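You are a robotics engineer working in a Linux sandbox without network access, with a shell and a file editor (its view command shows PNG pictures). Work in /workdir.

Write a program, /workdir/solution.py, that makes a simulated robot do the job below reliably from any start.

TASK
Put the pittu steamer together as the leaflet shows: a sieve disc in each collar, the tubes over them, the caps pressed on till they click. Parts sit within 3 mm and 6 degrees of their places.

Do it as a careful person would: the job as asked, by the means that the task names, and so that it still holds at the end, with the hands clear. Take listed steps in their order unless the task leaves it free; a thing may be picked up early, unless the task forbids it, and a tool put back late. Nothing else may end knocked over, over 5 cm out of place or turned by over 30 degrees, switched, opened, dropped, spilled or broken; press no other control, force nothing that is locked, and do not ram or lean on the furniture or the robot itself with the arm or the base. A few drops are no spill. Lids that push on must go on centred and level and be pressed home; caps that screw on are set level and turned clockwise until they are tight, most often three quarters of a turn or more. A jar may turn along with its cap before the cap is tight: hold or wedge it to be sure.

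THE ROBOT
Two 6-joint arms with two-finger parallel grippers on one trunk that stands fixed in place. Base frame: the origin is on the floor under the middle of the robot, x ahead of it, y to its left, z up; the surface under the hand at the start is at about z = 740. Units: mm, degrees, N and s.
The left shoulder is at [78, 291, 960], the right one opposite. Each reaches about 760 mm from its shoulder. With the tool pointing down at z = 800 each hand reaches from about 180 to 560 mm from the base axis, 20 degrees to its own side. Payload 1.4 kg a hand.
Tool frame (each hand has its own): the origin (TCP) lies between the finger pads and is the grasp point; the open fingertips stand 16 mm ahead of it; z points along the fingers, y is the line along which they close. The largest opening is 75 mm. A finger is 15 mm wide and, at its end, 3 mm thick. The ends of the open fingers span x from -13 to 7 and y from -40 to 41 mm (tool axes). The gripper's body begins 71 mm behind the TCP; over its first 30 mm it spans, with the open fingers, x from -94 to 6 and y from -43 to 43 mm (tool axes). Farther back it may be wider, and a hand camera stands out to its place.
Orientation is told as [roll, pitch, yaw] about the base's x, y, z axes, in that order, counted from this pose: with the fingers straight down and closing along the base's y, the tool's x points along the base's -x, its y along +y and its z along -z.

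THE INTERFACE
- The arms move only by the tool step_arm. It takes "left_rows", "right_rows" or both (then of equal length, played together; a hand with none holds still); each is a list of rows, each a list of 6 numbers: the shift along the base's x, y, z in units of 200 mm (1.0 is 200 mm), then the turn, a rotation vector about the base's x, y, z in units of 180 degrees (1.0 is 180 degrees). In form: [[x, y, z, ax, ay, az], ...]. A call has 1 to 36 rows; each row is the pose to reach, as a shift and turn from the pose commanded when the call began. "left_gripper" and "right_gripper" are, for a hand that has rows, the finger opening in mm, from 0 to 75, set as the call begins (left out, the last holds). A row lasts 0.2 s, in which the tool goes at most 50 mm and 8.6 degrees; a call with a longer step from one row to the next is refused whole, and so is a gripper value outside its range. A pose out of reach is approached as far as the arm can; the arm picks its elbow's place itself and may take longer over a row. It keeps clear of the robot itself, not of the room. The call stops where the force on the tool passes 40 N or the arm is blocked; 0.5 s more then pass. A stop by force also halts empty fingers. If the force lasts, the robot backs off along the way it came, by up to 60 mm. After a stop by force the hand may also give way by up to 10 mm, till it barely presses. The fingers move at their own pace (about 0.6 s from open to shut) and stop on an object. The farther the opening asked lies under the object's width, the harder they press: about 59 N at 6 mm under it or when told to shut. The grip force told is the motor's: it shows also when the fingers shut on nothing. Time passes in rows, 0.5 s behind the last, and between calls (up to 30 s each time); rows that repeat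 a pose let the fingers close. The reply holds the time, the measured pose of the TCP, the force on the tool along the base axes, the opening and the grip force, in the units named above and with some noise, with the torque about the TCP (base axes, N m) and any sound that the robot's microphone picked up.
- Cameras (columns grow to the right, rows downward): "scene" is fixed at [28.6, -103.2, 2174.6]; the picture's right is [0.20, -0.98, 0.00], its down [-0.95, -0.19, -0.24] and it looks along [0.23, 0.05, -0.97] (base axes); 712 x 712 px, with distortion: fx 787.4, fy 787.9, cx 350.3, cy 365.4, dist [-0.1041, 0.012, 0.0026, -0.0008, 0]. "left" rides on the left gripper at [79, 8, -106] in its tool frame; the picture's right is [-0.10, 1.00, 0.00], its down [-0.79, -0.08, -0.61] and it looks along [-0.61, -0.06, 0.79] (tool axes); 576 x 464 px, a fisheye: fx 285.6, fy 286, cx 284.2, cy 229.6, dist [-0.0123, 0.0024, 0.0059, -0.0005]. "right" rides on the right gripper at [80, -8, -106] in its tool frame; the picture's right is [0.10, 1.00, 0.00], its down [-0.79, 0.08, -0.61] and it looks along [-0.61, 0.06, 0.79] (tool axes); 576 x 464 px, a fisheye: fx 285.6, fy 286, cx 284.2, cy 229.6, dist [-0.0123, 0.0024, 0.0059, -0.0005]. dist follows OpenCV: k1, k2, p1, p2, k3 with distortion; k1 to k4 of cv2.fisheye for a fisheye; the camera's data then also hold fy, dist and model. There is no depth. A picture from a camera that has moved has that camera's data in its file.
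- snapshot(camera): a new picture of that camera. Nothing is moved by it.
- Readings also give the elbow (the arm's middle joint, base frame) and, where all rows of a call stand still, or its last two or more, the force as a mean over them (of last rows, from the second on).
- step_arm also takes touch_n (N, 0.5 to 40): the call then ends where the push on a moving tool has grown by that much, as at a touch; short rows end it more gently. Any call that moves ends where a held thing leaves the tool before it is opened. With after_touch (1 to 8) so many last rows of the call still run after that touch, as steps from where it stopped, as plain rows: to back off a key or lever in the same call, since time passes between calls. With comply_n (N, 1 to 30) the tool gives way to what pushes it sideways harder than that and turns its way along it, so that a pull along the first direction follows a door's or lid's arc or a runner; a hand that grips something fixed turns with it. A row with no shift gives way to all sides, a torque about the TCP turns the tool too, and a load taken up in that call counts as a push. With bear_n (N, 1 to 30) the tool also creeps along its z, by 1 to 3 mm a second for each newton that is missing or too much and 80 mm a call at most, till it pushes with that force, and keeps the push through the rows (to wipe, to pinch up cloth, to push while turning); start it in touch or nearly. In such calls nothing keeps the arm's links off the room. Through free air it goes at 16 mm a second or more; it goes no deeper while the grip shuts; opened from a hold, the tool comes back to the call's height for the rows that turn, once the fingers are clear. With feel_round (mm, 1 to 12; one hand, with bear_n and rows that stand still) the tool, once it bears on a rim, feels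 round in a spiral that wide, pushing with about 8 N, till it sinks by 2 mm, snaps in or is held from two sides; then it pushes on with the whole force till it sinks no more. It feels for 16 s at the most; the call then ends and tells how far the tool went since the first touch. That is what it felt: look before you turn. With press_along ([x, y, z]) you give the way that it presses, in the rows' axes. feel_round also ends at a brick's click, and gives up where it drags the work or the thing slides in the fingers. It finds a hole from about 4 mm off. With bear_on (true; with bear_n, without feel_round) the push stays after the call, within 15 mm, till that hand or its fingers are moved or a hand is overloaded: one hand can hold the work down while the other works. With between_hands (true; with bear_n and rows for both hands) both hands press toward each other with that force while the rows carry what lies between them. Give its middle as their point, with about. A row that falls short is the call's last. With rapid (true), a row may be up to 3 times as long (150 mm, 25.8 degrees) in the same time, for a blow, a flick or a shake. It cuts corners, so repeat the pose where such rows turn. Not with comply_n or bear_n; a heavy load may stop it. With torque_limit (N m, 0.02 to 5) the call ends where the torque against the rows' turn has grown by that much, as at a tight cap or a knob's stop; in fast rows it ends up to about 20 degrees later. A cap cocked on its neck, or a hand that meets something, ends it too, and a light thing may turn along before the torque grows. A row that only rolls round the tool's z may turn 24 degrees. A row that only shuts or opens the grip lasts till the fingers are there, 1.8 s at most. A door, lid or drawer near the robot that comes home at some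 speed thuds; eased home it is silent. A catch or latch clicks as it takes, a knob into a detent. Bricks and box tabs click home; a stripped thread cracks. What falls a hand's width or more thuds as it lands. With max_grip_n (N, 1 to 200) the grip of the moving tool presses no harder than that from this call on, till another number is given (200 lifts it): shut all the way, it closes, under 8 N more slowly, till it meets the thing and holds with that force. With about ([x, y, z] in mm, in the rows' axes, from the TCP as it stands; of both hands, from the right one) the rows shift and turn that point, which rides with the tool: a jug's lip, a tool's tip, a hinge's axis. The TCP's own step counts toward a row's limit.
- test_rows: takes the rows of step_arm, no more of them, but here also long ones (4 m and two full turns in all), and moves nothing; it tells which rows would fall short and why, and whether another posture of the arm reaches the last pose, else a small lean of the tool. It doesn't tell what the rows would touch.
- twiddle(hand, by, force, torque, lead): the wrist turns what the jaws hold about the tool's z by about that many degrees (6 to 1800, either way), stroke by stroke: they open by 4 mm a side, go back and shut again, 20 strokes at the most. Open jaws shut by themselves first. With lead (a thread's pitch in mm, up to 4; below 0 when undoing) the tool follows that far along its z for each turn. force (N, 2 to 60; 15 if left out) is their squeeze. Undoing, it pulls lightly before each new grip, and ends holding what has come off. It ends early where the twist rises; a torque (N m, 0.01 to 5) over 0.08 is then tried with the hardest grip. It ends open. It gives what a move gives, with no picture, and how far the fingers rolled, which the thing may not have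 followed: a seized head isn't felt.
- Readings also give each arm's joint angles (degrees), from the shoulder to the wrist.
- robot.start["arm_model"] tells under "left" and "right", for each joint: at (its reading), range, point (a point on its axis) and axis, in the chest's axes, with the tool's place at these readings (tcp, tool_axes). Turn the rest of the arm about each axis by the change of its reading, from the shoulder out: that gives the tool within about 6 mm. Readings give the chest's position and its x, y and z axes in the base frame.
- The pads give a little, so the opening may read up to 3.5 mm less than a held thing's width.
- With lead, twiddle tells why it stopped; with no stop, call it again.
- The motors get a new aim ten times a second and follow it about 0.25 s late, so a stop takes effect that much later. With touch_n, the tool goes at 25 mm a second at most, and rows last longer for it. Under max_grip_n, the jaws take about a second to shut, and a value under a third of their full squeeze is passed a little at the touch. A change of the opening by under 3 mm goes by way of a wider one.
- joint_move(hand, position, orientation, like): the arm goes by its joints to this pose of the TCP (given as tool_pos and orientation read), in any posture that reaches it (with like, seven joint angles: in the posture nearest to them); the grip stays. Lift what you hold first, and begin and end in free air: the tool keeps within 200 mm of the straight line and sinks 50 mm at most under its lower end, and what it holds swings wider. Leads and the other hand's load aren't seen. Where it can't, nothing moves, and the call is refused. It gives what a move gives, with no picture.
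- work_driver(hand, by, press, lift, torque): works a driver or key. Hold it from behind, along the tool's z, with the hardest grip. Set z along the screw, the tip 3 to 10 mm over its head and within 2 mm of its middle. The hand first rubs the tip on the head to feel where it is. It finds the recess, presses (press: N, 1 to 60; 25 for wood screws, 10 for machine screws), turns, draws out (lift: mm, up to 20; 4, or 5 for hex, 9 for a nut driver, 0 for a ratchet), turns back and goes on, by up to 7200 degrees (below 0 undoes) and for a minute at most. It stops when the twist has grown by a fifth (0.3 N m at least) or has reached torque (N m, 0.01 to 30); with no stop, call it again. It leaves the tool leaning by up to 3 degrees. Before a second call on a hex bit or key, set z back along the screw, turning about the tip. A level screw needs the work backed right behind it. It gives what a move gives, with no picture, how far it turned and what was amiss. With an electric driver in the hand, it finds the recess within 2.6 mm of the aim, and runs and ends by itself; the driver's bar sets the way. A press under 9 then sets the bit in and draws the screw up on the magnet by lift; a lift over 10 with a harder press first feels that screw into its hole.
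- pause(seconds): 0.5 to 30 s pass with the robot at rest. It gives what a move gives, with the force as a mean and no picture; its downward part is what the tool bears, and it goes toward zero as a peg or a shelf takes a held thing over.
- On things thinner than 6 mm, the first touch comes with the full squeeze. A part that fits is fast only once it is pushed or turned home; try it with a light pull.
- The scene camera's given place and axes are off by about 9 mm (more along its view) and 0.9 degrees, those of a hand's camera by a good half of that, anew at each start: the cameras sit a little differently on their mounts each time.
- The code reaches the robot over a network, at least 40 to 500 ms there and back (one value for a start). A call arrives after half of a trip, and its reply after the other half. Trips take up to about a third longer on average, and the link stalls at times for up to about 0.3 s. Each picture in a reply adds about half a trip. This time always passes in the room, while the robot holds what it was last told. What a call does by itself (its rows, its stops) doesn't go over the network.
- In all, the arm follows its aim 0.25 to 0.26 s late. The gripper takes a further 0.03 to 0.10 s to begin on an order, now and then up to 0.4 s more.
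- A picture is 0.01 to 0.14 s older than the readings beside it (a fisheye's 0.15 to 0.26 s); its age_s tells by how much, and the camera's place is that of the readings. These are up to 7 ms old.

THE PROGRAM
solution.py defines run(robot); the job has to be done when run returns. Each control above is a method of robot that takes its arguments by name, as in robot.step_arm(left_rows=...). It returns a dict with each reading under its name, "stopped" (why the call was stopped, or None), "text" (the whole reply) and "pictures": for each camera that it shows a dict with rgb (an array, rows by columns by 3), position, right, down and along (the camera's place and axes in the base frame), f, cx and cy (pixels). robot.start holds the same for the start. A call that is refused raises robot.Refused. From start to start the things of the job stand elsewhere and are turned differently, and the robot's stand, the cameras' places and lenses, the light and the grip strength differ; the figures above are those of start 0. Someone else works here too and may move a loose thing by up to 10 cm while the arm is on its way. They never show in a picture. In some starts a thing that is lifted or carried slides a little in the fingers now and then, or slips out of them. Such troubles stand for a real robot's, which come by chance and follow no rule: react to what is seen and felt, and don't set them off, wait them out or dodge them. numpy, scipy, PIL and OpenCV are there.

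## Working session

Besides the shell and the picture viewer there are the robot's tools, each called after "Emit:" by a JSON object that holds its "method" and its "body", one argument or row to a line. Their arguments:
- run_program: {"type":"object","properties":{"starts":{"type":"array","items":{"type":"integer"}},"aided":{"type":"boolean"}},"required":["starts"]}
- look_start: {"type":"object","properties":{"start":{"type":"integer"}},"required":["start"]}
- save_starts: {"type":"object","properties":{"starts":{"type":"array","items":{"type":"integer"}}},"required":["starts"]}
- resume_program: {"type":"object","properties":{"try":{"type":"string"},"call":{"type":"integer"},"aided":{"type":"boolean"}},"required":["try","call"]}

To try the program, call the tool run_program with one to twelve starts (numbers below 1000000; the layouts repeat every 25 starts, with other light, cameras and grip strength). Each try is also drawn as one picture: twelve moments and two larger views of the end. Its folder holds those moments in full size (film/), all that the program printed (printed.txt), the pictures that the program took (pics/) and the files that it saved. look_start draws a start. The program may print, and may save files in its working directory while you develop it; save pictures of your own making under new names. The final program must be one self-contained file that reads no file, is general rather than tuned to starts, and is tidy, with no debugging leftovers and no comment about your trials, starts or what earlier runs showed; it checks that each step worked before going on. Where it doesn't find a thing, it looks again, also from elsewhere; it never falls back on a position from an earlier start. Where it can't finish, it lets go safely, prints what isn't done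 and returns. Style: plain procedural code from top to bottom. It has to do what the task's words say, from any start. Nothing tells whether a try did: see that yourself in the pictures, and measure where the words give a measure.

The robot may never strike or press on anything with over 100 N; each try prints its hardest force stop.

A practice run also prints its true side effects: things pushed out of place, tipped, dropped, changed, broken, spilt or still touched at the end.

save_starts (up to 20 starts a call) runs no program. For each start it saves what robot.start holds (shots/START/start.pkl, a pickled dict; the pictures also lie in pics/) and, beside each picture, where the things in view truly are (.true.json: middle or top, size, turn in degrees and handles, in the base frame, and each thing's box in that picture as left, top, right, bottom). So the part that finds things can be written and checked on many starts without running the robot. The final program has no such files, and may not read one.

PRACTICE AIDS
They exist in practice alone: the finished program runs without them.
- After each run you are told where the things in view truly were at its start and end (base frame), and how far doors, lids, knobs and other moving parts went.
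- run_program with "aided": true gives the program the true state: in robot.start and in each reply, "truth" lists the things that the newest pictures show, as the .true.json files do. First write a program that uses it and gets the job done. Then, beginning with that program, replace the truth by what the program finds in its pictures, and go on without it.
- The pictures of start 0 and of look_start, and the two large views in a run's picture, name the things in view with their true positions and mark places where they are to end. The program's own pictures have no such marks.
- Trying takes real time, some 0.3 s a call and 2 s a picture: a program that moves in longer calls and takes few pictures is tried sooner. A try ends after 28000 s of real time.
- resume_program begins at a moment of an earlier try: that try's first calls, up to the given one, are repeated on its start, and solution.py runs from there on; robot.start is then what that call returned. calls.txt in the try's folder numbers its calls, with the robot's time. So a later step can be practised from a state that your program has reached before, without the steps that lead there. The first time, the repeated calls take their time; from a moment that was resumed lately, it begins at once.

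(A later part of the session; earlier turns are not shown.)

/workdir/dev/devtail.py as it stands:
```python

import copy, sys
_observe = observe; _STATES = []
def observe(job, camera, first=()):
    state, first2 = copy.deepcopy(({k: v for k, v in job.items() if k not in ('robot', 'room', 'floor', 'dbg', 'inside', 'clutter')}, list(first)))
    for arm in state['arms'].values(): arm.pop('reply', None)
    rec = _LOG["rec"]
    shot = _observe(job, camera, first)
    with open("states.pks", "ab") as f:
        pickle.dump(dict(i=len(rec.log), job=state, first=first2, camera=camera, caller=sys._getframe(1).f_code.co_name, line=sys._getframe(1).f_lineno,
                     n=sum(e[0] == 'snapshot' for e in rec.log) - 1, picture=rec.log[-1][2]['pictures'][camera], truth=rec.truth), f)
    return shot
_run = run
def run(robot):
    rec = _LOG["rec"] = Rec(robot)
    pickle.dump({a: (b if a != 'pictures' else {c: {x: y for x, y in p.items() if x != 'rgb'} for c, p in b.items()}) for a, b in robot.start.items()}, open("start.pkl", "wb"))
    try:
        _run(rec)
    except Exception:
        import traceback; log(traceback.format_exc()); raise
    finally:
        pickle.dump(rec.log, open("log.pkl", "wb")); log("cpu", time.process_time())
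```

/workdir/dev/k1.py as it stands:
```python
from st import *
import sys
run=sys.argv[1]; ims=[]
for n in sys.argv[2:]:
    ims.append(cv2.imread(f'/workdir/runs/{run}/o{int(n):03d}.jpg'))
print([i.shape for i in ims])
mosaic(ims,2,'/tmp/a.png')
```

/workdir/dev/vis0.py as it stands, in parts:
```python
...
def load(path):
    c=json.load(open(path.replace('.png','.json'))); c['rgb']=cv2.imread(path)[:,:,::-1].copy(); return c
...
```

```bash
cd /workdir; cat src/5_planner.py; sed -n 268,350p runs/029_start42728/dev.txt | cut -c1-250
```

```text
# ---------------------------------------------------------------- keeping clear

REST = np.array([-12.0, -22.0, 105.0, 76.0, 90.0, 0.0])
CLUTTER_HEIGHT = 270.0
TRUNK = ((190.0, 865.0), (130.0, 1000.0))
ROOMY = 30.0
TIGHT = 5.0


def on_map(values, points):
    """The values of a map of the table under points."""
    cells = np.clip(np.round((points[..., :2] - AREA_CORNER) / CELL).astype(int), 0, np.array(AREA_CELLS) - 1)
    return values[cells[..., 0], cells[..., 1]]


def gaps_to(part, points):
    """The distance from each point to the part."""
    local = carry(inv(part_pose(part)), points)
    out, z = np.hypot(local[..., 0], local[..., 1]), local[..., 2]
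    return np.min([np.hypot(np.maximum(out - radius, 0), np.maximum(np.maximum(low - z, z - high), 0))
                   for radius, low, high in SHAPES[part["kind"]]["solids"]], axis=0)


def clearance(job, arm, postures, opening, load=None, skip=()):
    """The least gap between the arm with its load (kind, pose in the tool's frame) and all else, for each posture.

    The parts in skip are meant to be touched by the fingers and the load, and so is the table, by the load.
    """
    centres, radii = body_balls(arm, postures, opening)
    gaps = centres[..., 2] - TABLE - radii + 14 * (radii < 2)
    if load is not None:
        points = carry(links(arm["hand"], true_base(arm), postures)[-1] @ load[1], skin(load[0]))
        centres, radii = np.concatenate([centres, points], 1), np.r_[radii, np.zeros(points.shape[1])]
        gaps = np.c_[gaps, points[..., 2] - TABLE + (ROOMY if skip else 0)]
    for front, top in TRUNK:
        beside = np.hypot(np.maximum(centres[..., 0] - front, 0), np.maximum(centres[..., 2] - top, 0))
        gaps = np.minimum(gaps, np.where(radii < 40, beside - radii + 8, np.inf))
    above = np.maximum(centres[..., 2] - TABLE - CLUTTER_HEIGHT, 0)
    room = on_map(job["room"], centres) + job["leeway"]
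    gaps = np.minimum(gaps, np.where(above > 0, np.hypot(np.maximum(room, 0), above), room) - radii)
    for part in known(job):
        if part["arm"] is None and (part in skip or part not in job["ignored"]):
            gaps = np.minimum(gaps, gaps_to(part, centres) - radii + ROOMY * (radii < 2) * (part in skip))
    for other in job["arms"].values():
        if other is not arm:
            balls, sizes = body_balls(other, true_joints(other)[None], other["opening"])
            for ball, size in zip(balls[0, sizes > 10][::2], sizes[sizes > 10][::2]):
                gaps = np.minimum(gaps, norm(centres - ball, axis=2) - radii - size - 40)
    return gaps.min(1)


def hazard(job, arm, postures):
    """The cost of carrying the load through these postures: it grows with the height and toward the table's edge."""
    if arm["held"] is None:
        return 0.0
    feet = (links(arm["hand"], true_base(arm), postures)[-1] @ arm["held"]["pose"])[:, :3, 3]
    return np.mean((feet[:, 2] - TABLE) / 100 + np.clip(4 - on_map(job["inside"], feet) / 25, 0, 8))


def route(job, arm, goal, opening):
    """The postures by which to reach goal with room to spare, or None where there is no way."""
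    nodes, load = [true_joints(arm), goal, REST], arm["held"] and (arm["held"]["kind"], arm["held"]["pose"])
    for end in nodes[:2]:
        pose = tool_pose(arm, end)
        inward = -circle(np.radians([bearing_of(arm["hand"], pose[:3, 3])]))[0]
        detours = [joints_for(arm, shift(*(inward * pull + UP * rise)) @ pose)
                   for rise in (0, 50, 110, 170, 230) for pull in (0, 70, 150) if rise or pull]
        nodes += [joints for joints in detours if joints is not None]
    nodes = np.array(nodes)
    lengths = norm((nodes[:, None] - nodes) * (8, 8, 6, 4, 3, 1.5), axis=2)
    weights, checked = lengths + 60, np.zeros(lengths.shape, bool)
    least = min(2, clearance(job, arm, nodes[:1], opening, load)[0] - 2)
    while True:
        totals, before = dijkstra(weights, indices=0, return_predecessors=True)
        path = [1]
        while path[0]:
            path.insert(0, before[path[0]])
        legs = [(a, b) for a, b in zip(path, path[1:]) if not checked[a, b]]
        if not legs:
            log("  route", len(path) - 1, round(totals[1]), len(nodes), checked.sum() // 2, level=2)  #dev
            return nodes[path[1:]] if totals[1] < 1e6 else None
        for a, b in legs:
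            postures = np.linspace(nodes[a], nodes[b], int(lengths[a, b] / 18) + 3)[1:-1]
            gaps = clearance(job, arm, postures, opening, load)
            risk = np.mean(np.maximum(ROOMY + 10 - gaps, 0) ** 2) / 40 + hazard(job, arm, postures)
            weights[a, b] = weights[b, a] = 60 + lengths[a, b] * (1 + risk) + 1e6 * (gaps.min() < least)
            checked[a, b] = checked[b, a] = True


# ---------------------------------------------------------------- choosing grips and places
# A grip: at is the point of the part that is gripped, ahead how far that lies beyond the TCP, width the part's width
# there, open the opening round it, back how far from it the empty hand waits, leans how the fingers may lean.
# A grip with tips is for a part that has fallen over. At each lean it is let go that far from upright: it then
# rights itself or, tipped by more than FALLEN, lies where it can be gripped better.
# A step: the part goes on a part of another kind, at one of points, depth deep and no more than so far askew;
# it arrives so high over its seat, best within reach of a shoulder.
# A hold: the tool's pose in the frame of the part, with the tool facing along x.

STEEP, FLAT = (0, 10, 18, 26, 33, 39, 45, 52), (60, 68, 75, 82)
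GRIPS = [
    dict(kind="pot", at=(0, 84, 75), ahead=6, width=4.4, open=40, back=50, leans=STEEP),
    dict(kind="pot", at=(0, -84, 75), ahead=6, width=4.4, open=40, back=50, leans=STEEP),
    dict(kind="lid", at=(0, 52, 23), ahead=9, width=48.5, open=68, back=45, leans=STEEP),
    dict(kind="lid", at=(0, -52, 23), ahead=9, width=48.5, open=68, back=45, leans=STEEP),
    dict(kind="disc", at=(0, 0, 16), ahead=9, width=10.5, open=30, back=45, leans=STEEP),
    dict(kind="tube", at=(0, 0, 76), ahead=0, width=59.0, open=75, back=85, leans=STEEP),
    dict(kind="tube", at=(0, 0, 108), ahead=0, width=53.0, open=75, back=60, leans=FLAT),
    dict(kind="cap", at=(0, 0, 26), ahead=7, width=18.2, open=40, back=40, leans=STEEP),
    dict(kind="disc", at=(0, 0, 1), ahead=9, width=41.0, open=62, back=50,
         leans=(100, 110, -100, -110, 135, 160, -130), tips=(52, 52, -52, -52, 128, 128, -128)),
    dict(kind="tube", at=(0, 0, 72), ahead=3, width=59.0, open=75, back=70,
         leans=(50, 65, -50, -60, 100, 125, -92), tips=(0, 0, 0, 0, 90, 90, -90)),
    dict(kind="tube", at=(0, 0, 108), ahead=3, width=53.0, open=75, back=60, leans=(70, 85, -70, -80), tips=(0,) * 4),
    dict(kind="cap", at=(0, 0, 6), ahead=9, width=58.0, open=75, back=55,
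         leans=(100, 112, -100, -112, 148, 173, -140), tips=(52, 52, -52, -52, 141, 141, -141)),
]
STEPS = {
    "lid": dict(on="pot", points=[UP * 74], depth=8, askew=0.4, over=45, reach=520),
    "disc": dict(on="lid", points=[centre + UP * 21 for centre in COLLARS], depth=5, askew=2.8, over=40, reach=505),
    "tube": dict(on="lid", points=[centre + UP * 10 for centre in COLLARS], depth=16, askew=2.8, over=68, reach=485),
    "cap": dict(on="tube", points=[UP * 114], depth=11, askew=2.8, over=42, reach=455),
}
SWINGS = np.array([0, 20, -20, 40, -40, 65, -65])
ALL_ROUND = np.arange(-120, 121, 15)
FALLEN = 60.0
LIFT = 40.0
AWKWARD = 40.0
NO_PLAN = dict(cost=np.inf, strain=np.inf)


def tool_at(hold, frame, yaw):
    """The tool pose, facing yaw, that has a part lie like frame."""
    return frame @ turn(2, float(yaw)) @ hold


def present_hold(arm):
    """The hold in which the part lies in the hand now."""
    back = inv(arm["held"]["pose"])
    return turn(2, -np.degrees(np.arctan2(-back[0, 1], back[1, 1]))) @ back


def seat_place(seat):
    """A seat is a part and a point in its frame, or None and a point on the table."""
    return np.array(seat[1]) if seat[0] is None else carry(seat[0]["pose"], seat[1])


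def height_of_arrival(part, seat):
    return LIFT if seat[0] is None else STEPS[part["kind"]]["over"]


def best_yaw(job, way, frame, yaws, lift, skip, load=None):
    """The least cost of holding a part like frame, lifting it there and drawing back, and the yaw that has it."""
    arm, grip, options = way["arm"], way["grip"], []
    for yaw in yaws:
        pose = tool_at(way["hold"], frame, yaw)
        swing = abs((yaw - bearing_of(arm["hand"], frame[:3, 3]) + 180) % 360 - 180)
        poses = pose, shift(0, 0, lift) @ pose, pose @ shift(0, 0, -grip["back"] / 2), pose @ shift(0, 0, -grip["back"])
        postures = [joints_for(arm, each) for each in poses if swing < 70 or "tips" in grip]
        if postures and all(joints is not None for joints in postures):
            options.append((yaw, swing, postures))
    if not options:
        return np.inf, None
    yaws, swings, postures = map(np.array, zip(*options))
    laden = clearance(job, arm, postures[:, :2].reshape(-1, 6), grip["open"], load, skip)
    empty = clearance(job, arm, postures[:, 2:].reshape(-1, 6), grip["open"], None, skip)
    gaps = np.minimum(laden, empty).reshape(-1, 2).min(1)
    spare = np.minimum(postures - JOINT_LOW, JOINT_HIGH - postures)[..., 3:].min((1, 2))
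    costs = (0.15 * swings + 0.3 * abs(way["lean"] - 20) + np.maximum(62 - postures[..., 2].min(1), 0) ** 2 / 40
             + np.maximum(8 - spare, 0) ** 2 / 4 + np.maximum(ROOMY - gaps, 0) ** 2 / 20)
    costs[gaps < TIGHT] = np.inf
    return costs.min(), yaws[costs.argmin()]


def ways_to_hold(job, kind, fallen=False):
    """Each arm, grip and lean for a kind of part, with the hold and the part's pose over its seat as it is let go."""
    return [dict(arm=arm, grip=grip, lean=lean, hold=aim(grip["at"], 0.0, float(lean)) @ shift(0, 0, -grip["ahead"]),
                 tip=abs(tip), release=resting(kind, 14 * (0 < abs(tip) < FALLEN), tip))
            for arm in job["arms"].values() for grip in GRIPS if grip["kind"] == kind and ("tips" in grip) == fallen
            for lean, tip in zip(grip["leans"], grip.get("tips", np.zeros(len(grip["leans"]))))]


def ways_to_grip(job, part):
    """Each way to grip a part, with its cost. The lid is gripped by a collar, across the line to its middle."""
    if part["arm"] is not None:
        return [dict(part["arm"]["plan"], hold=present_hold(part["arm"]), cost=0.0)]
    ways, (frame, heading) = [], untwisted(part["pose"])
    skip = stack_of(part) + (known(job, "pot") + known(job, "lid")) * int(frame[2, 3] > TABLE + 60)
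    for way in ways_to_hold(job, part["kind"], tilt_of(frame) > FALLEN):
        yaws = bearing_of(way["arm"]["hand"], frame[:3, 3]) + SWINGS
        if part["kind"] == "lid":
            yaws = yaw_of(inv(frame) @ part["pose"]) + np.array([0, 120, 240]) - 90 * np.sign(way["grip"]["at"][1])
        elif "tips" in way["grip"]:
            yaws = [heading + 180 * (way["lean"] < 0)]
        cost, yaw = best_yaw(job, way, frame, yaws, LIFT, skip)
        cost += 15 * part["failed"].count((way["arm"]["hand"], way["lean"])) + 5 * len(part["failed"])
        if yaw is not None:
            ways.append(dict(way, cost=cost, part=part, grasp=inv(part["pose"]) @ tool_at(way["hold"], frame, yaw)))
    return sorted(ways, key=lambda way: way["cost"])


def strain_at(job, way, part, seat):
    """The cost of setting the part in seat, and the yaw for it. A hand that leans far sees little of the seat."""
    skip, foot, lying = [part] + stack_of(seat[0]) + seated(job, "disc"), seat_place(seat), way["tip"] > FALLEN
    swings = ALL_ROUND[abs(ALL_ROUND) >= 90 * lying] if "tips" in way["grip"] else SWINGS
    cost, yaw = best_yaw(job, dict(way, hold=way["release"] @ way["hold"]), shift(*foot),
                         bearing_of(way["arm"]["hand"], foot) + swings, height_of_arrival(part, seat), skip,
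                         (part["kind"], inv(way["hold"])))
    return cost + 4 * max(way["lean"] - 39, 0) * (seat[0] is not None) + 80 * lying, yaw


def plan_move(job, part, seats):
    """The cheapest way to bring part to one of seats, a list of (seat, its own cost), in one go."""
    best = NO_PLAN
    for way in ways_to_grip(job, part):
        for seat, extra in seats:
            if way["cost"] + extra < best["cost"]:
                strain, yaw = strain_at(job, way, part, seat)
                if way["cost"] + extra + strain < best["cost"]:
                    best = dict(way, cost=way["cost"] + extra + strain, strain=strain, seat=seat, yaw=yaw)
    return best


def cheapest(plans):
    return min([NO_PLAN, *plans], key=lambda plan: plan["cost"])


def shoulder_near(part):
    return nominal_base("left" if part_pose(part)[1, 3] > 0 else "right")[:2, 3]


def free_seats(job, kind):
    """The seats that still wait for this kind of part; those farthest from the arm cost least."""
    taken = [seat_place(part["seat"]) for part in seated(job, kind)]
    seats = [(parent, point) for parent in known(job, STEPS[kind]["on"]) for point in STEPS[kind]["points"]
             if all(norm(seat_place((parent, point)) - place) > 10 for place in taken)]
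    shoulder = np.mean([shoulder_near(part) for part in loose(job, kind)], axis=0)
    spans = [norm(seat_place(seat)[:2] - shoulder) for seat in seats]
    return [(seat, (max(spans) - span) * (0.6 if kind == "tube" else 0.1)) for seat, span in zip(seats, spans)]


def gap_beside(part, places, radius):
    """The gap on the table between a part and something of this radius at one or many places."""
    shape, pose = SHAPES[part["kind"]], part_pose(part)
    reach = np.hypot(shape["radius"], shape["height"] / 2 * norm(pose[:2, 2]))
    return norm(places - middle_of(part["kind"], pose)[:2], axis=-1) - reach - radius


def choose_site(job, pot):
    """Where to build: in easy reach of the arms, with the fewest things to move first."""
    sites = np.vstack([part_pose(pot)[:2, 3], cell_places()[::2, ::2].reshape(-1, 2)])
    if pot["moves"] > 0 or len(pot["failed"]) > 2 or any(part["seat"] for part in known(job)):
        return sites[0]
    costs = np.where((on_map(job["floor"], sites) < 115) | (sites[:, 0] < 395), np.inf, 45.0)
    costs[0] = np.inf if astray(pot) else 0
    for part in loose(job):
        if part is not pot:
            beyond = np.maximum(norm(sites - shoulder_near(part), axis=1) - STEPS[part["kind"]]["reach"], 0)
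            costs += beyond**2 / (150 if part["kind"] == "lid" else 450)
            costs[1:] += (gap_beside(part, sites[1:], 96) < 12) * (300 if part["kind"] == "lid" else 22)
    return sites[costs.argmin()]


def plan_aside(job, part, hands=tuple(SIDE)):
    """A move of the part to a roomy spot on the table, in easy reach of one of hands and out of the steamer's way."""
    spots, radius, seats = cell_places()[::5, ::5].reshape(-1, 2), SHAPES[part["kind"]]["radius"], []
    room = np.min([on_map(job["floor"], spots) - radius, norm(spots - job["site"], axis=1) - 140 - radius]
                  + [gap_beside(other, spots, radius) for other in known(job) if other["arm"] is None], axis=0)
    for hand in hands:
        shoulder = nominal_base(hand)[:2, 3]
        costs = (abs(norm(spots - shoulder, axis=1) - 430) / 10 + np.maximum(60 - room, 0) ** 2 / 60
                 + abs(spots[:, 1] - shoulder[1]) / 40 + np.maximum(norm(job["site"] - shoulder) - 450, 0) / 5)
        costs += sum(60.0 * (norm(spots - place[:2], axis=1) < 90) for place in job["barred"])
        costs[room < 15] = np.inf
        for _ in range(9):
            best = costs.argmin()
            seats.append(((None, np.r_[spots[best], TABLE]), costs[best]))
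            costs[norm(spots - spots[best], axis=1) < 70] = np.inf
    return plan_move(job, part, seats)


def plan_rescue(job):
    """A move that puts a fallen part right."""
    return cheapest(plan_aside(job, part) for part in loose(job)
                    if part["kind"] != "pot" and astray(part) and len(part["failed"]) < 6)


def plan_site(job):
    """The next move toward having the pot on the site, unless it is there."""
    pot = known(job, "pot")[0]
    if norm(job["site"] - pot["pose"][:2, 3]) < 1:
        return NO_PLAN
    in_the_way = [part for part in loose(job) if part is not pot and gap_beside(part, job["site"], 96) < 12]
    if in_the_way:
        return cheapest(plan_aside(job, part) for part in in_the_way)
    return plan_move(job, pot, [((None, np.r_[job["site"], TABLE]), 0)])


def plan_seating(job):
    """A move that seats the next part or, where that is awkward, lays one down for a better hand or hold."""
    kind = next_kind(job)
    parts = [part for part in loose(job, kind) if not astray(part)]
    seats = free_seats(job, kind) if parts else []
    plan = cheapest(plan_move(job, part, seats) for part in parts)
    if plan["strain"] < AWKWARD or not seats:
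        return plan
    strain, hand = min((strain_at(job, way, parts[0], seat)[0], way["arm"]["hand"]) for way in ways_to_hold(job, kind)
                       for seat, _ in seats if plan is NO_PLAN or seat is plan["seat"])
    relay = cheapest(plan_aside(job, part, [hand]) for part in parts
                     if strain + AWKWARD < plan["strain"] and part["moves"] < (5 if plan is NO_PLAN else 2))
    return plan if relay is NO_PLAN else relay


def plan_uncovering(job):
    """While a disc is missing, a move of a tube that it may have fallen into."""
    return cheapest(plan_aside(job, tube) for tube in loose(job, "tube") if missing(job, "disc") and not tube["moves"])


def gap_in(plan, other):
    """The least gap that a plan leaves between the arm and another part, at the grip and at the seat."""
    arm, grip = plan["arm"], plan["grip"]
    ends = (plan["part"]["pose"] @ plan["grasp"],
            tool_at(plan["release"] @ plan["hold"], shift(*seat_place(plan["seat"])), plan["yaw"]))
    postures = [joints_for(arm, pose @ shift(0, 0, -back)) for pose in ends for back in (0, grip["back"])]
    centres, radii = body_balls(arm, np.array([joints for joints in postures if joints is not None]), grip["open"])
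    return (gaps_to(other, centres) - radii).min()


def plan_with_room(job, planner, depth):
    """The planner's move or, where loose parts make it far harder than a clear table would, a move of one of them."""
    plan = planner(job)
    if plan["cost"] < AWKWARD or depth == 0:
        return plan
    movable = [part for part in loose(job) if part["kind"] != "pot" and part["moves"] < 4]
    ideal = planner(dict(job, ignored=movable))
    if ideal["cost"] + AWKWARD < plan["cost"]:
        blockers = [other for other in movable if other is not ideal["part"] and gap_in(ideal, other) < ROOMY]
        for other in sorted(blockers, key=lambda blocker: gap_in(ideal, blocker)):
            clearing = plan_with_room(job, lambda state: plan_aside(state, other), depth - 1)
            if clearing is not NO_PLAN:
                return clearing
    return plan


def plan_next(job):
    """The next move. In turn: what is held, what has fallen, the pot's site, seating a part, and uncovering one."""
    job["site"] = choose_site(job, known(job, "pot")[0])
    for arm in job["arms"].values():
        if arm["held"] is not None:
            part, way = arm["held"], arm["plan"]
            fit = (part["kind"] == next_kind(job) and "tips" not in way["grip"]
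                   and part["failed"].count((arm["hand"], way["lean"])) < 2)
            plan = plan_move(job, part, free_seats(job, part["kind"])) if fit else NO_PLAN
            return plan_aside(job, part) if plan is NO_PLAN else plan
    plans = (plan_with_room(job, planner, 2) for planner in (plan_rescue, plan_site, plan_seating, plan_uncovering))
    return next((plan for plan in plans if plan is not NO_PLAN), NO_PLAN)
[177 402]   gripped 58.1 [-0.52  0.02 -0.15 -0.17  0.02  0.11]
[178 406]   glide r 7 push [-0.2 -1.  -1.   1.  -0.1 -0.2] miss [ 0.01 -0.22 -0.18 -0.33  0.09 -0.02]
[179 406]   look r tube* q0.79 s384 t0.7
[179 406]   route 2 1743 18 36
[180 410] STOPPED stopped in row 12 (right hand): the held thing left the tool; the commanded pose is now the measured one t: 409.5
left_tool_pos: [258.0, 341.4, 1056.0]
left_orientation: [-0.2, -21.8, 12.1]
left_ft_force: [0.6, -1.7, 0.0]
left_wrist_torque: [0.0, -0.02, 0.01]
left_gripper_width: 30.5
left_grip_force: 0.1
left_joint angles: [-11.9, -22.5, 0.0, 105.0, 75.7, 89.9, 0.1]
left_elbow: [-20.7, 284.3, 1205.7]
r
[181 410]   glide r 26 push [ 1.  1. -1.  1. -1. -1.] miss [-40.12 -14.06  17.86 -10.02  12.93  38.57]
[181 410]   LOST from the hand tube 0.0
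[181 410] FAILED tube
[181 410]   route 1 510 8 1
[182 416]   glide r 23 push [-1. -1.  1.  1. -1.  1.] miss [-0.12  0.01 -0.22  0.13 -0.22 -0.09]
[183 416]   look s 
[183 416]   hole 0.48
[183 416]   hole 0.55
[183 416]   route 1 364 8 1
[184 423]   glide l 16 push [ 1.  1. -1. -1. -1. -1.] miss [-0.01  0.06 -0.09  0.11 -0.31  0.11]
[185 423]   look l 
[185 423]   route 1 254 14 1
[186 428]   glide l 11 push [-1.   0.7  1.  -1.   1.   1. ] miss [ 0.19 -0.42  0.09  0.01 -0.09 -0.12]
[187 428]   look l 
[187 428]   route 1 286 19 1
[188 433]   glide l 13 push [ 1.  1. -1. -1.  1.  1.] miss [ 0.02 -0.45  0.4  -0.4   0.11 -0.13]
[189 433]   look l 
[190 433]   look s 
[190 433]   route 1 383 15 1
[191 440]   glide l 16 push [-1. -1.  1.  1. -1. -1.] miss [-0.05 -0.35  0.05 -0.32 -0.19 -0.23]
[192 440]   look l 
[192 440]   route 1 187 6 1
[193 445]   glide l 8 push [-1. -1. -1.  1.  1.  1.] miss [ 0.05 -0.42  0.02  0.03  0.07  0.28]
[193 445]   route 1 367 8 1
[194 449]   glide r 16 push [ 1.  1. -1. -1.  1. -1.] miss [ 0.    0.08 -0.04  0.44  0.01  0.21]
[195 449]   look r 
[195 449]   route 1 250 14 1
[196 455]   glide r 11 push [-1.  1.  1. -1.  1.  1.] miss [ 0.25  0.08  0.14  0.31  0.06 -0.13]
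[197 455]   look r 
[197 455]   route 1 281 16 1
[198 459]   glide r 12 push [ 1.  1. -1. -1.  1.  1.] miss [ 0.   -0.02 -0.14  0.01  0.04  0.05]
[199 459]   look r 
[200 459]   look s 
[200 459]   route 1 386 13 1
[201 466]   glide r 16 push [-1. -1.  1.  1. -1. -1.] miss [ 0.02 -0.09  0.11 -0.34  0.19  0.02]
[202 466]   look r 
[202 466]   route 1 189 6 1
[203 471]   glide r 8 push [-1. -1. -1.  1. -1.  1.] miss [-0.29 -0.   -0.22  0.16 -0.24 -0.44]
[203 471] hunted tube 0.5016301719651094 [ 524.12 -481.02  770.18] 89.76217330550983 87.9870367575411
[203 471] PLAN tube [ 522. -543.] -> [450. 230. 740.] right lean 65 yaw 39 cost 60 16
[203 471]   route 2 785 14 3
[205 510]   glide r 34 push [-1.  1. -1. -1.  1. -1.] miss [ 0.02  0.08 -0.37  0.74  0.29  0.09]
[206 510]   look r tube q0.41 s5
[207 514]   glide r 11 push [-1.  1.  1. -1. -1. -1.] miss [ 0.1   0.07  0.59  0.07 -0.18  0.14]
[208 514]   look r tube q0.36 s3
[208 514]   settle 0 [ 4.18 -1.63  3.98] 0.91
[209 516]   glide r 2 push [-1. -1. -1.  0. -1. -1.] miss [-0.02  0.36 -0.51  0.12  0.18  0.08]
[209 516]   settle 1 [-1.34  0.79  0.3 ] 0.24
[210 518]   glide r 2 push [ 0.  0.  0.  1. -1.  0.] miss [ 0.01 -0.13  0.29 -0.57 -0.05 -0.08]
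[210 518]   settle 2 [-0.81 -0.08  1.06] 0.13
[211 520]   gripped 59.7 [ 0.68 -0.14 -1.07  0.11 -0.01 -0.04]
[212 522]   glide r 6 push [-0.2 -1.  -1.   1.  -0.  -0.2] miss [ 0.06  0.41  0.18 -0.23  0.14  0.04]
[213 522]   look r tube* q0.30 s1 t87.8
[213 522]   route 3 6327 27 153
[215 536]   glide r 49 push [-1.  1. -1. -1. -1. -1.] miss [ 0.02 -0.27  0.47 -0.71 -0.12 -0.04]
[216 536]   look r tube* q0.62 s161 t5.0
[217 541]   glide r 16 push [ 1.  1.  1. -1.  1. -1.] miss [-0.03  0.14 -0.4  -0.51  0.   -0.01]
[218 544]   glide r 7 push [ 0.4  1.  -1.  -1.   0.3  0.1] miss [-0.03 -0.38 -0.01 -0.98 -0.05  0.06]
[219 546]   pushed 5 [2.71 6.88 2.98] False
[220 548]   pushed 9 [1.43 6.4  0.83] False
[223 556]   glide r 21 push [ 1. -1.  1. -1.  1.  1.] miss [ 0.02  0.4  -0.34 -0.15 -0.04 -0.21]
[224 556]   look r tube q0.64 s21
[224 556]   route 2 1225 18 21
[226 567]   glide r 41 push [-1. -1.  1.  1. -1. -1.] miss [-0.1  -0.73  0.05  0.3  -0.01 -0.35]
[227 567]   look s 
[227 567]   hole 0.48
[227 567]   hole 0.56
[227 567] PLAN tube [ 522. -248.] -> [432. -40. 825.] right lean 18 yaw 75 cost 13 7
[227 567]   route 1 599 13 1
```

```bash
cd /workdir; grep -l "hunted tube" runs/*/dev.txt | while read f; do echo "$f $(grep 'hunted tube' $f | cut -c1-120 | head -3 | tr '\n' ';') $(ls $(dirname $f) | grep states)"; done
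```

```text
runs/019_start1/dev.txt [50 145] hunted tube 0.5793865368748404 [ 445.08 -299.11  768.83] 89.10233454342294 127.49018575563723;[213 698] hunted tube 0.18902240091950392 [ 338.   -386.19  759.39] 78.86165564624827 -45.19890307484947;[228 777] hunted tube 0.16884518980433402 [551.13 354.1  760.05] 89.91980306814833 -90.37533048981595; states.pks
runs/019_start10/dev.txt [50 154] hunted tube 0.5837465929602208 [ 505.83 -403.01  770.01] 89.41814056056947 95.40287711218622;[313 1239] hunted tube 0.1912712015636088 [469.69 483.23 769.08] 94.8312133267499 74.43879512770295;[328 1324] hunted tube 0.18098013347637887 [482.38 486.93 762.74] 85.99930786961139 -114.27003353984989; states.pks
runs/019_start13/dev.txt [50 168] hunted tube 0.5534952340388822 [ 530.13 -522.15  769.39] 90.8351310164866 172.60012522272268;[199 675] hunted tube 0.5140511975685035 [ 608.42 -153.15  769.92] 87.62120273390849 -90.09004672783853; states.pks
runs/019_start17/dev.txt [52 170] hunted tube 0.5353553579086529 [ 519.14 -448.46  772.16] 92.40597929341014 159.08219305457283;[201 738] hunted tube 0.1565615400494837 [550.84 351.07 755.6 ] 88.49090747614052 -88.1012976723708;[216 824] hunted tube 0.14088338424913588 [ 538.02 -345.27  751.15] 90.88607393032001 112.34073642115396; states.pks
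runs/019_start5/dev.txt [50 148] hunted tube 0.5933916220074478 [ 519.16 -395.67  768.94] 90.01514285082081 166.04410226290167;[232 742] hunted tube 0.5119037789104871 [ 348.33 -492.01  768.82] 88.62562146084286 85.65400198337139; states.pks
runs/019_start8/dev.txt [52 166] hunted tube 0.27666452287259635 [ 425.24 -666.94  778.14] 91.1828307954775 148.04712584949718;[74 279] hunted tube 0.28521241741052006 [ 448.07 -310.62  772.64] 89.02328987461745 34.317570039736395;[74 279] hunted tube 0.2819258654569534 [ 447.81 -310.53  772.48] 89.7212019172519 33.72431599436247; states.pks
runs/022_start502/dev.txt [203 524] hunted tube 0.20366552608588917 [ 455.08 -122.45  752.58] 67.94456646039788 -115.79943720287322;[241 665] hunted tube 0.21762420171982086 [711.42 349.82 757.85] 90.6608017505963 -93.2733602244276;[284 825] hunted tube 0.24062311587782126 [697.15 351.31 759.78] 85.4535088263796 -91.93895279597984; states.pks
runs/023_start601/dev.txt [179 517] hunted tube 0.5375867139378582 [ 450.82 -509.1   772.1 ] 90.85046558021287 68.96961512489355;[207 655] hunted tube 0.526616723968127 [ 450.43 -511.12  771.52] 85.65529837213448 -112.3678623520734; states.pks
runs/024_start620/dev.txt [216 622] hunted tube 0.6071951419532033 [ 378.91 -459.98  769.16] 88.98125393098259 104.4225358435178;[359 1180] hunted tube 0.17549551318597592 [785.24 327.63 775.53] 91.14095287273392 -83.65819739835861;[399 1348] hunted tube 0.12719651852850733 [ 530.4  -617.43  769.34] 94.59246390339811 -171.09420112467456; states.pks
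runs/024_start621/dev.txt [244 729] hunted tube 0.14232599338200597 [822.6  304.19 768.01] 89.57155203877505 -95.58230950224706;[265 838] hunted tube 0.17503954961518708 [766.75 266.9  776.33] 94.28016079701004 -94.24963143984124;[286 943] hunted tube 0.17807022044353638 [784.14 298.93 765.49] 94.87793269469773 -88.79272969479854; states.pks
runs/029_start42728/dev.txt [203 471] hunted tube 0.5016301719651094 [ 524.12 -481.02  770.18] 89.76217330550983 87.9870367575411; states.pks
```

```bash
cd /workdir; cat build.sh; cat dev/lib.py; ls dev; cat dev/devlog.py 2>/dev/null | head -90; nproc; python - <<'E'
import json,glob
f=sorted(glob.glob('/workdir/shots/0/pics/*scene*.true.json'))[0]
d=json.load(open(f))
for t in (d if isinstance(d,list) else d.get('things',d)):
    if 'tube' in str(t): print(t)
E
```

```text
#!/bin/bash
# build.sh dev [experiment] | final
cd /workdir
if [ "$1" = final ]; then cat src/[0-9]_*.py | grep -v '#dev$' > solution.py
else { echo 'import os; os.environ["OMP_NUM_THREADS"]=os.environ["OPENBLAS_NUM_THREADS"]="1"'; cat src/1_*.py dev/devhead.py src/[2-9]_*.py $2 dev/devtail.py; } > solution.py; fi
python -m py_compile solution.py && wc -l solution.py
import pickle,types,time,sys,json,glob,os
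os.environ['OMP_NUM_THREADS']='1'; os.environ['OPENBLAS_NUM_THREADS']='1'
for _f in sorted(glob.glob('/workdir/src/[0-9]_*.py')): exec(compile(open(_f).read(),_f,'exec'))
np.set_printoptions(precision=2,suppress=True,linewidth=200); cv2.setNumThreads(1)
from vis0 import show,tile,load
KIND={'steamer pot':'pot','three-collar lid':'lid','sieve disc':'disc','steaming tube':'tube','tube cap':'cap'}
def start_of(s): return pickle.load(open(f'/workdir/shots/{s}/start.pkl','rb'))
def things_of(s):
    out={}
    for k in (s%25,s%25+25):
        for f in glob.glob(f'/workdir/shots/{k}/pics/*.true.json'):
            for t in json.load(open(f))['things']: out[(t['name'],*t['centre'])]=t
        if k==s%25 and s<25: break
    return list(out.values())
V.pkl
base0.py
cam0.py
d1.py
devhead.py
devtail.py
e1.py
e2.py
e3.py
e4.py
ed.py
f1.py
f2.py
f3.py
f4.py
fing.py
geo.pkl
h1.py
h2.py
j1.py
k1.py
k2.py
k3.py
lib.py
m1.py
m2.py
m3.py
mounts.pkl
off.pkl
play.py
r1.py
r2.py
r3.py
replay.py
s1.py
s2.py
s3.py
s4.py
s5.py
s6.py
s7.py
s8.py
s9.py
st.py
sv.py
t1.py
t10.py
t11.py
t12.py
t13.py
t14.py
t15.py
t16.py
t17.py
t18.py
t19.py
t2.py
t3.py
t4.py
t5.py
t6.py
t7.py
t8.py
t9.py
u1.py
u2.py
u3.py
u3_0.pkl
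u3_13.pkl
u3b.py
u4.py
vis0.py
vis1.py
x1.py
x2.py
x3.py
x4.py
x5.py
x6.py
x7.py
2
{'name': 'steaming tube', 'centre': [506.0, -122.0, 802.0], 'size': [60.0, 60.0, 125.0], 'yaw': 75.0, 'tilt': 0, 'foot_top_z': [740.0, 865.0]}
{'name': 'steaming tube', 'centre': [536.0, -407.0, 802.0], 'size': [60.0, 60.0, 125.0], 'yaw': -111.0, 'tilt': 0, 'foot_top_z': [740.0, 865.0], 'box': [531, 283, 579, 334]}
{'name': 'steaming tube', 'centre': [396.0, -238.0, 802.0], 'size': [60.0, 60.0, 125.0], 'yaw': 79.0, 'tilt': 0, 'foot_top_z': [740.0, 865.0], 'box': [444, 342, 473, 383]}
{'name': 'tube cap', 'centre': [287.0, -294.0, 755.0], 'size': [59.0, 59.0, 31.0], 'yaw': 127.0, 'tilt': 0, 'foot_top_z': [740.0, 771.0], 'box': [460, 443, 479, 452]}
{'name': 'tube cap', 'centre': [367.0, -120.0, 755.0], 'size': [59.0, 59.0, 31.0], 'yaw': -166.0, 'tilt': 0, 'foot_top_z': [740.0, 771.0], 'box': [367, 363, 398, 393]}
{'name': 'tube cap', 'centre': [403.0, -366.0, 755.0], 'size': [59.0, 59.0, 31.0], 'yaw': -146.0, 'tilt': 0, 'foot_top_z': [740.0, 771.0], 'box': [500, 365, 533, 398]}
```

```bash
cd /workdir/dev; python k1.py 029_start42728 206 208 213 216 224 252
```

```text
[(928, 1152, 3), (928, 1152, 3), (928, 1152, 3), (928, 1152, 3), (928, 1152, 3), (928, 1152, 3)]
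```

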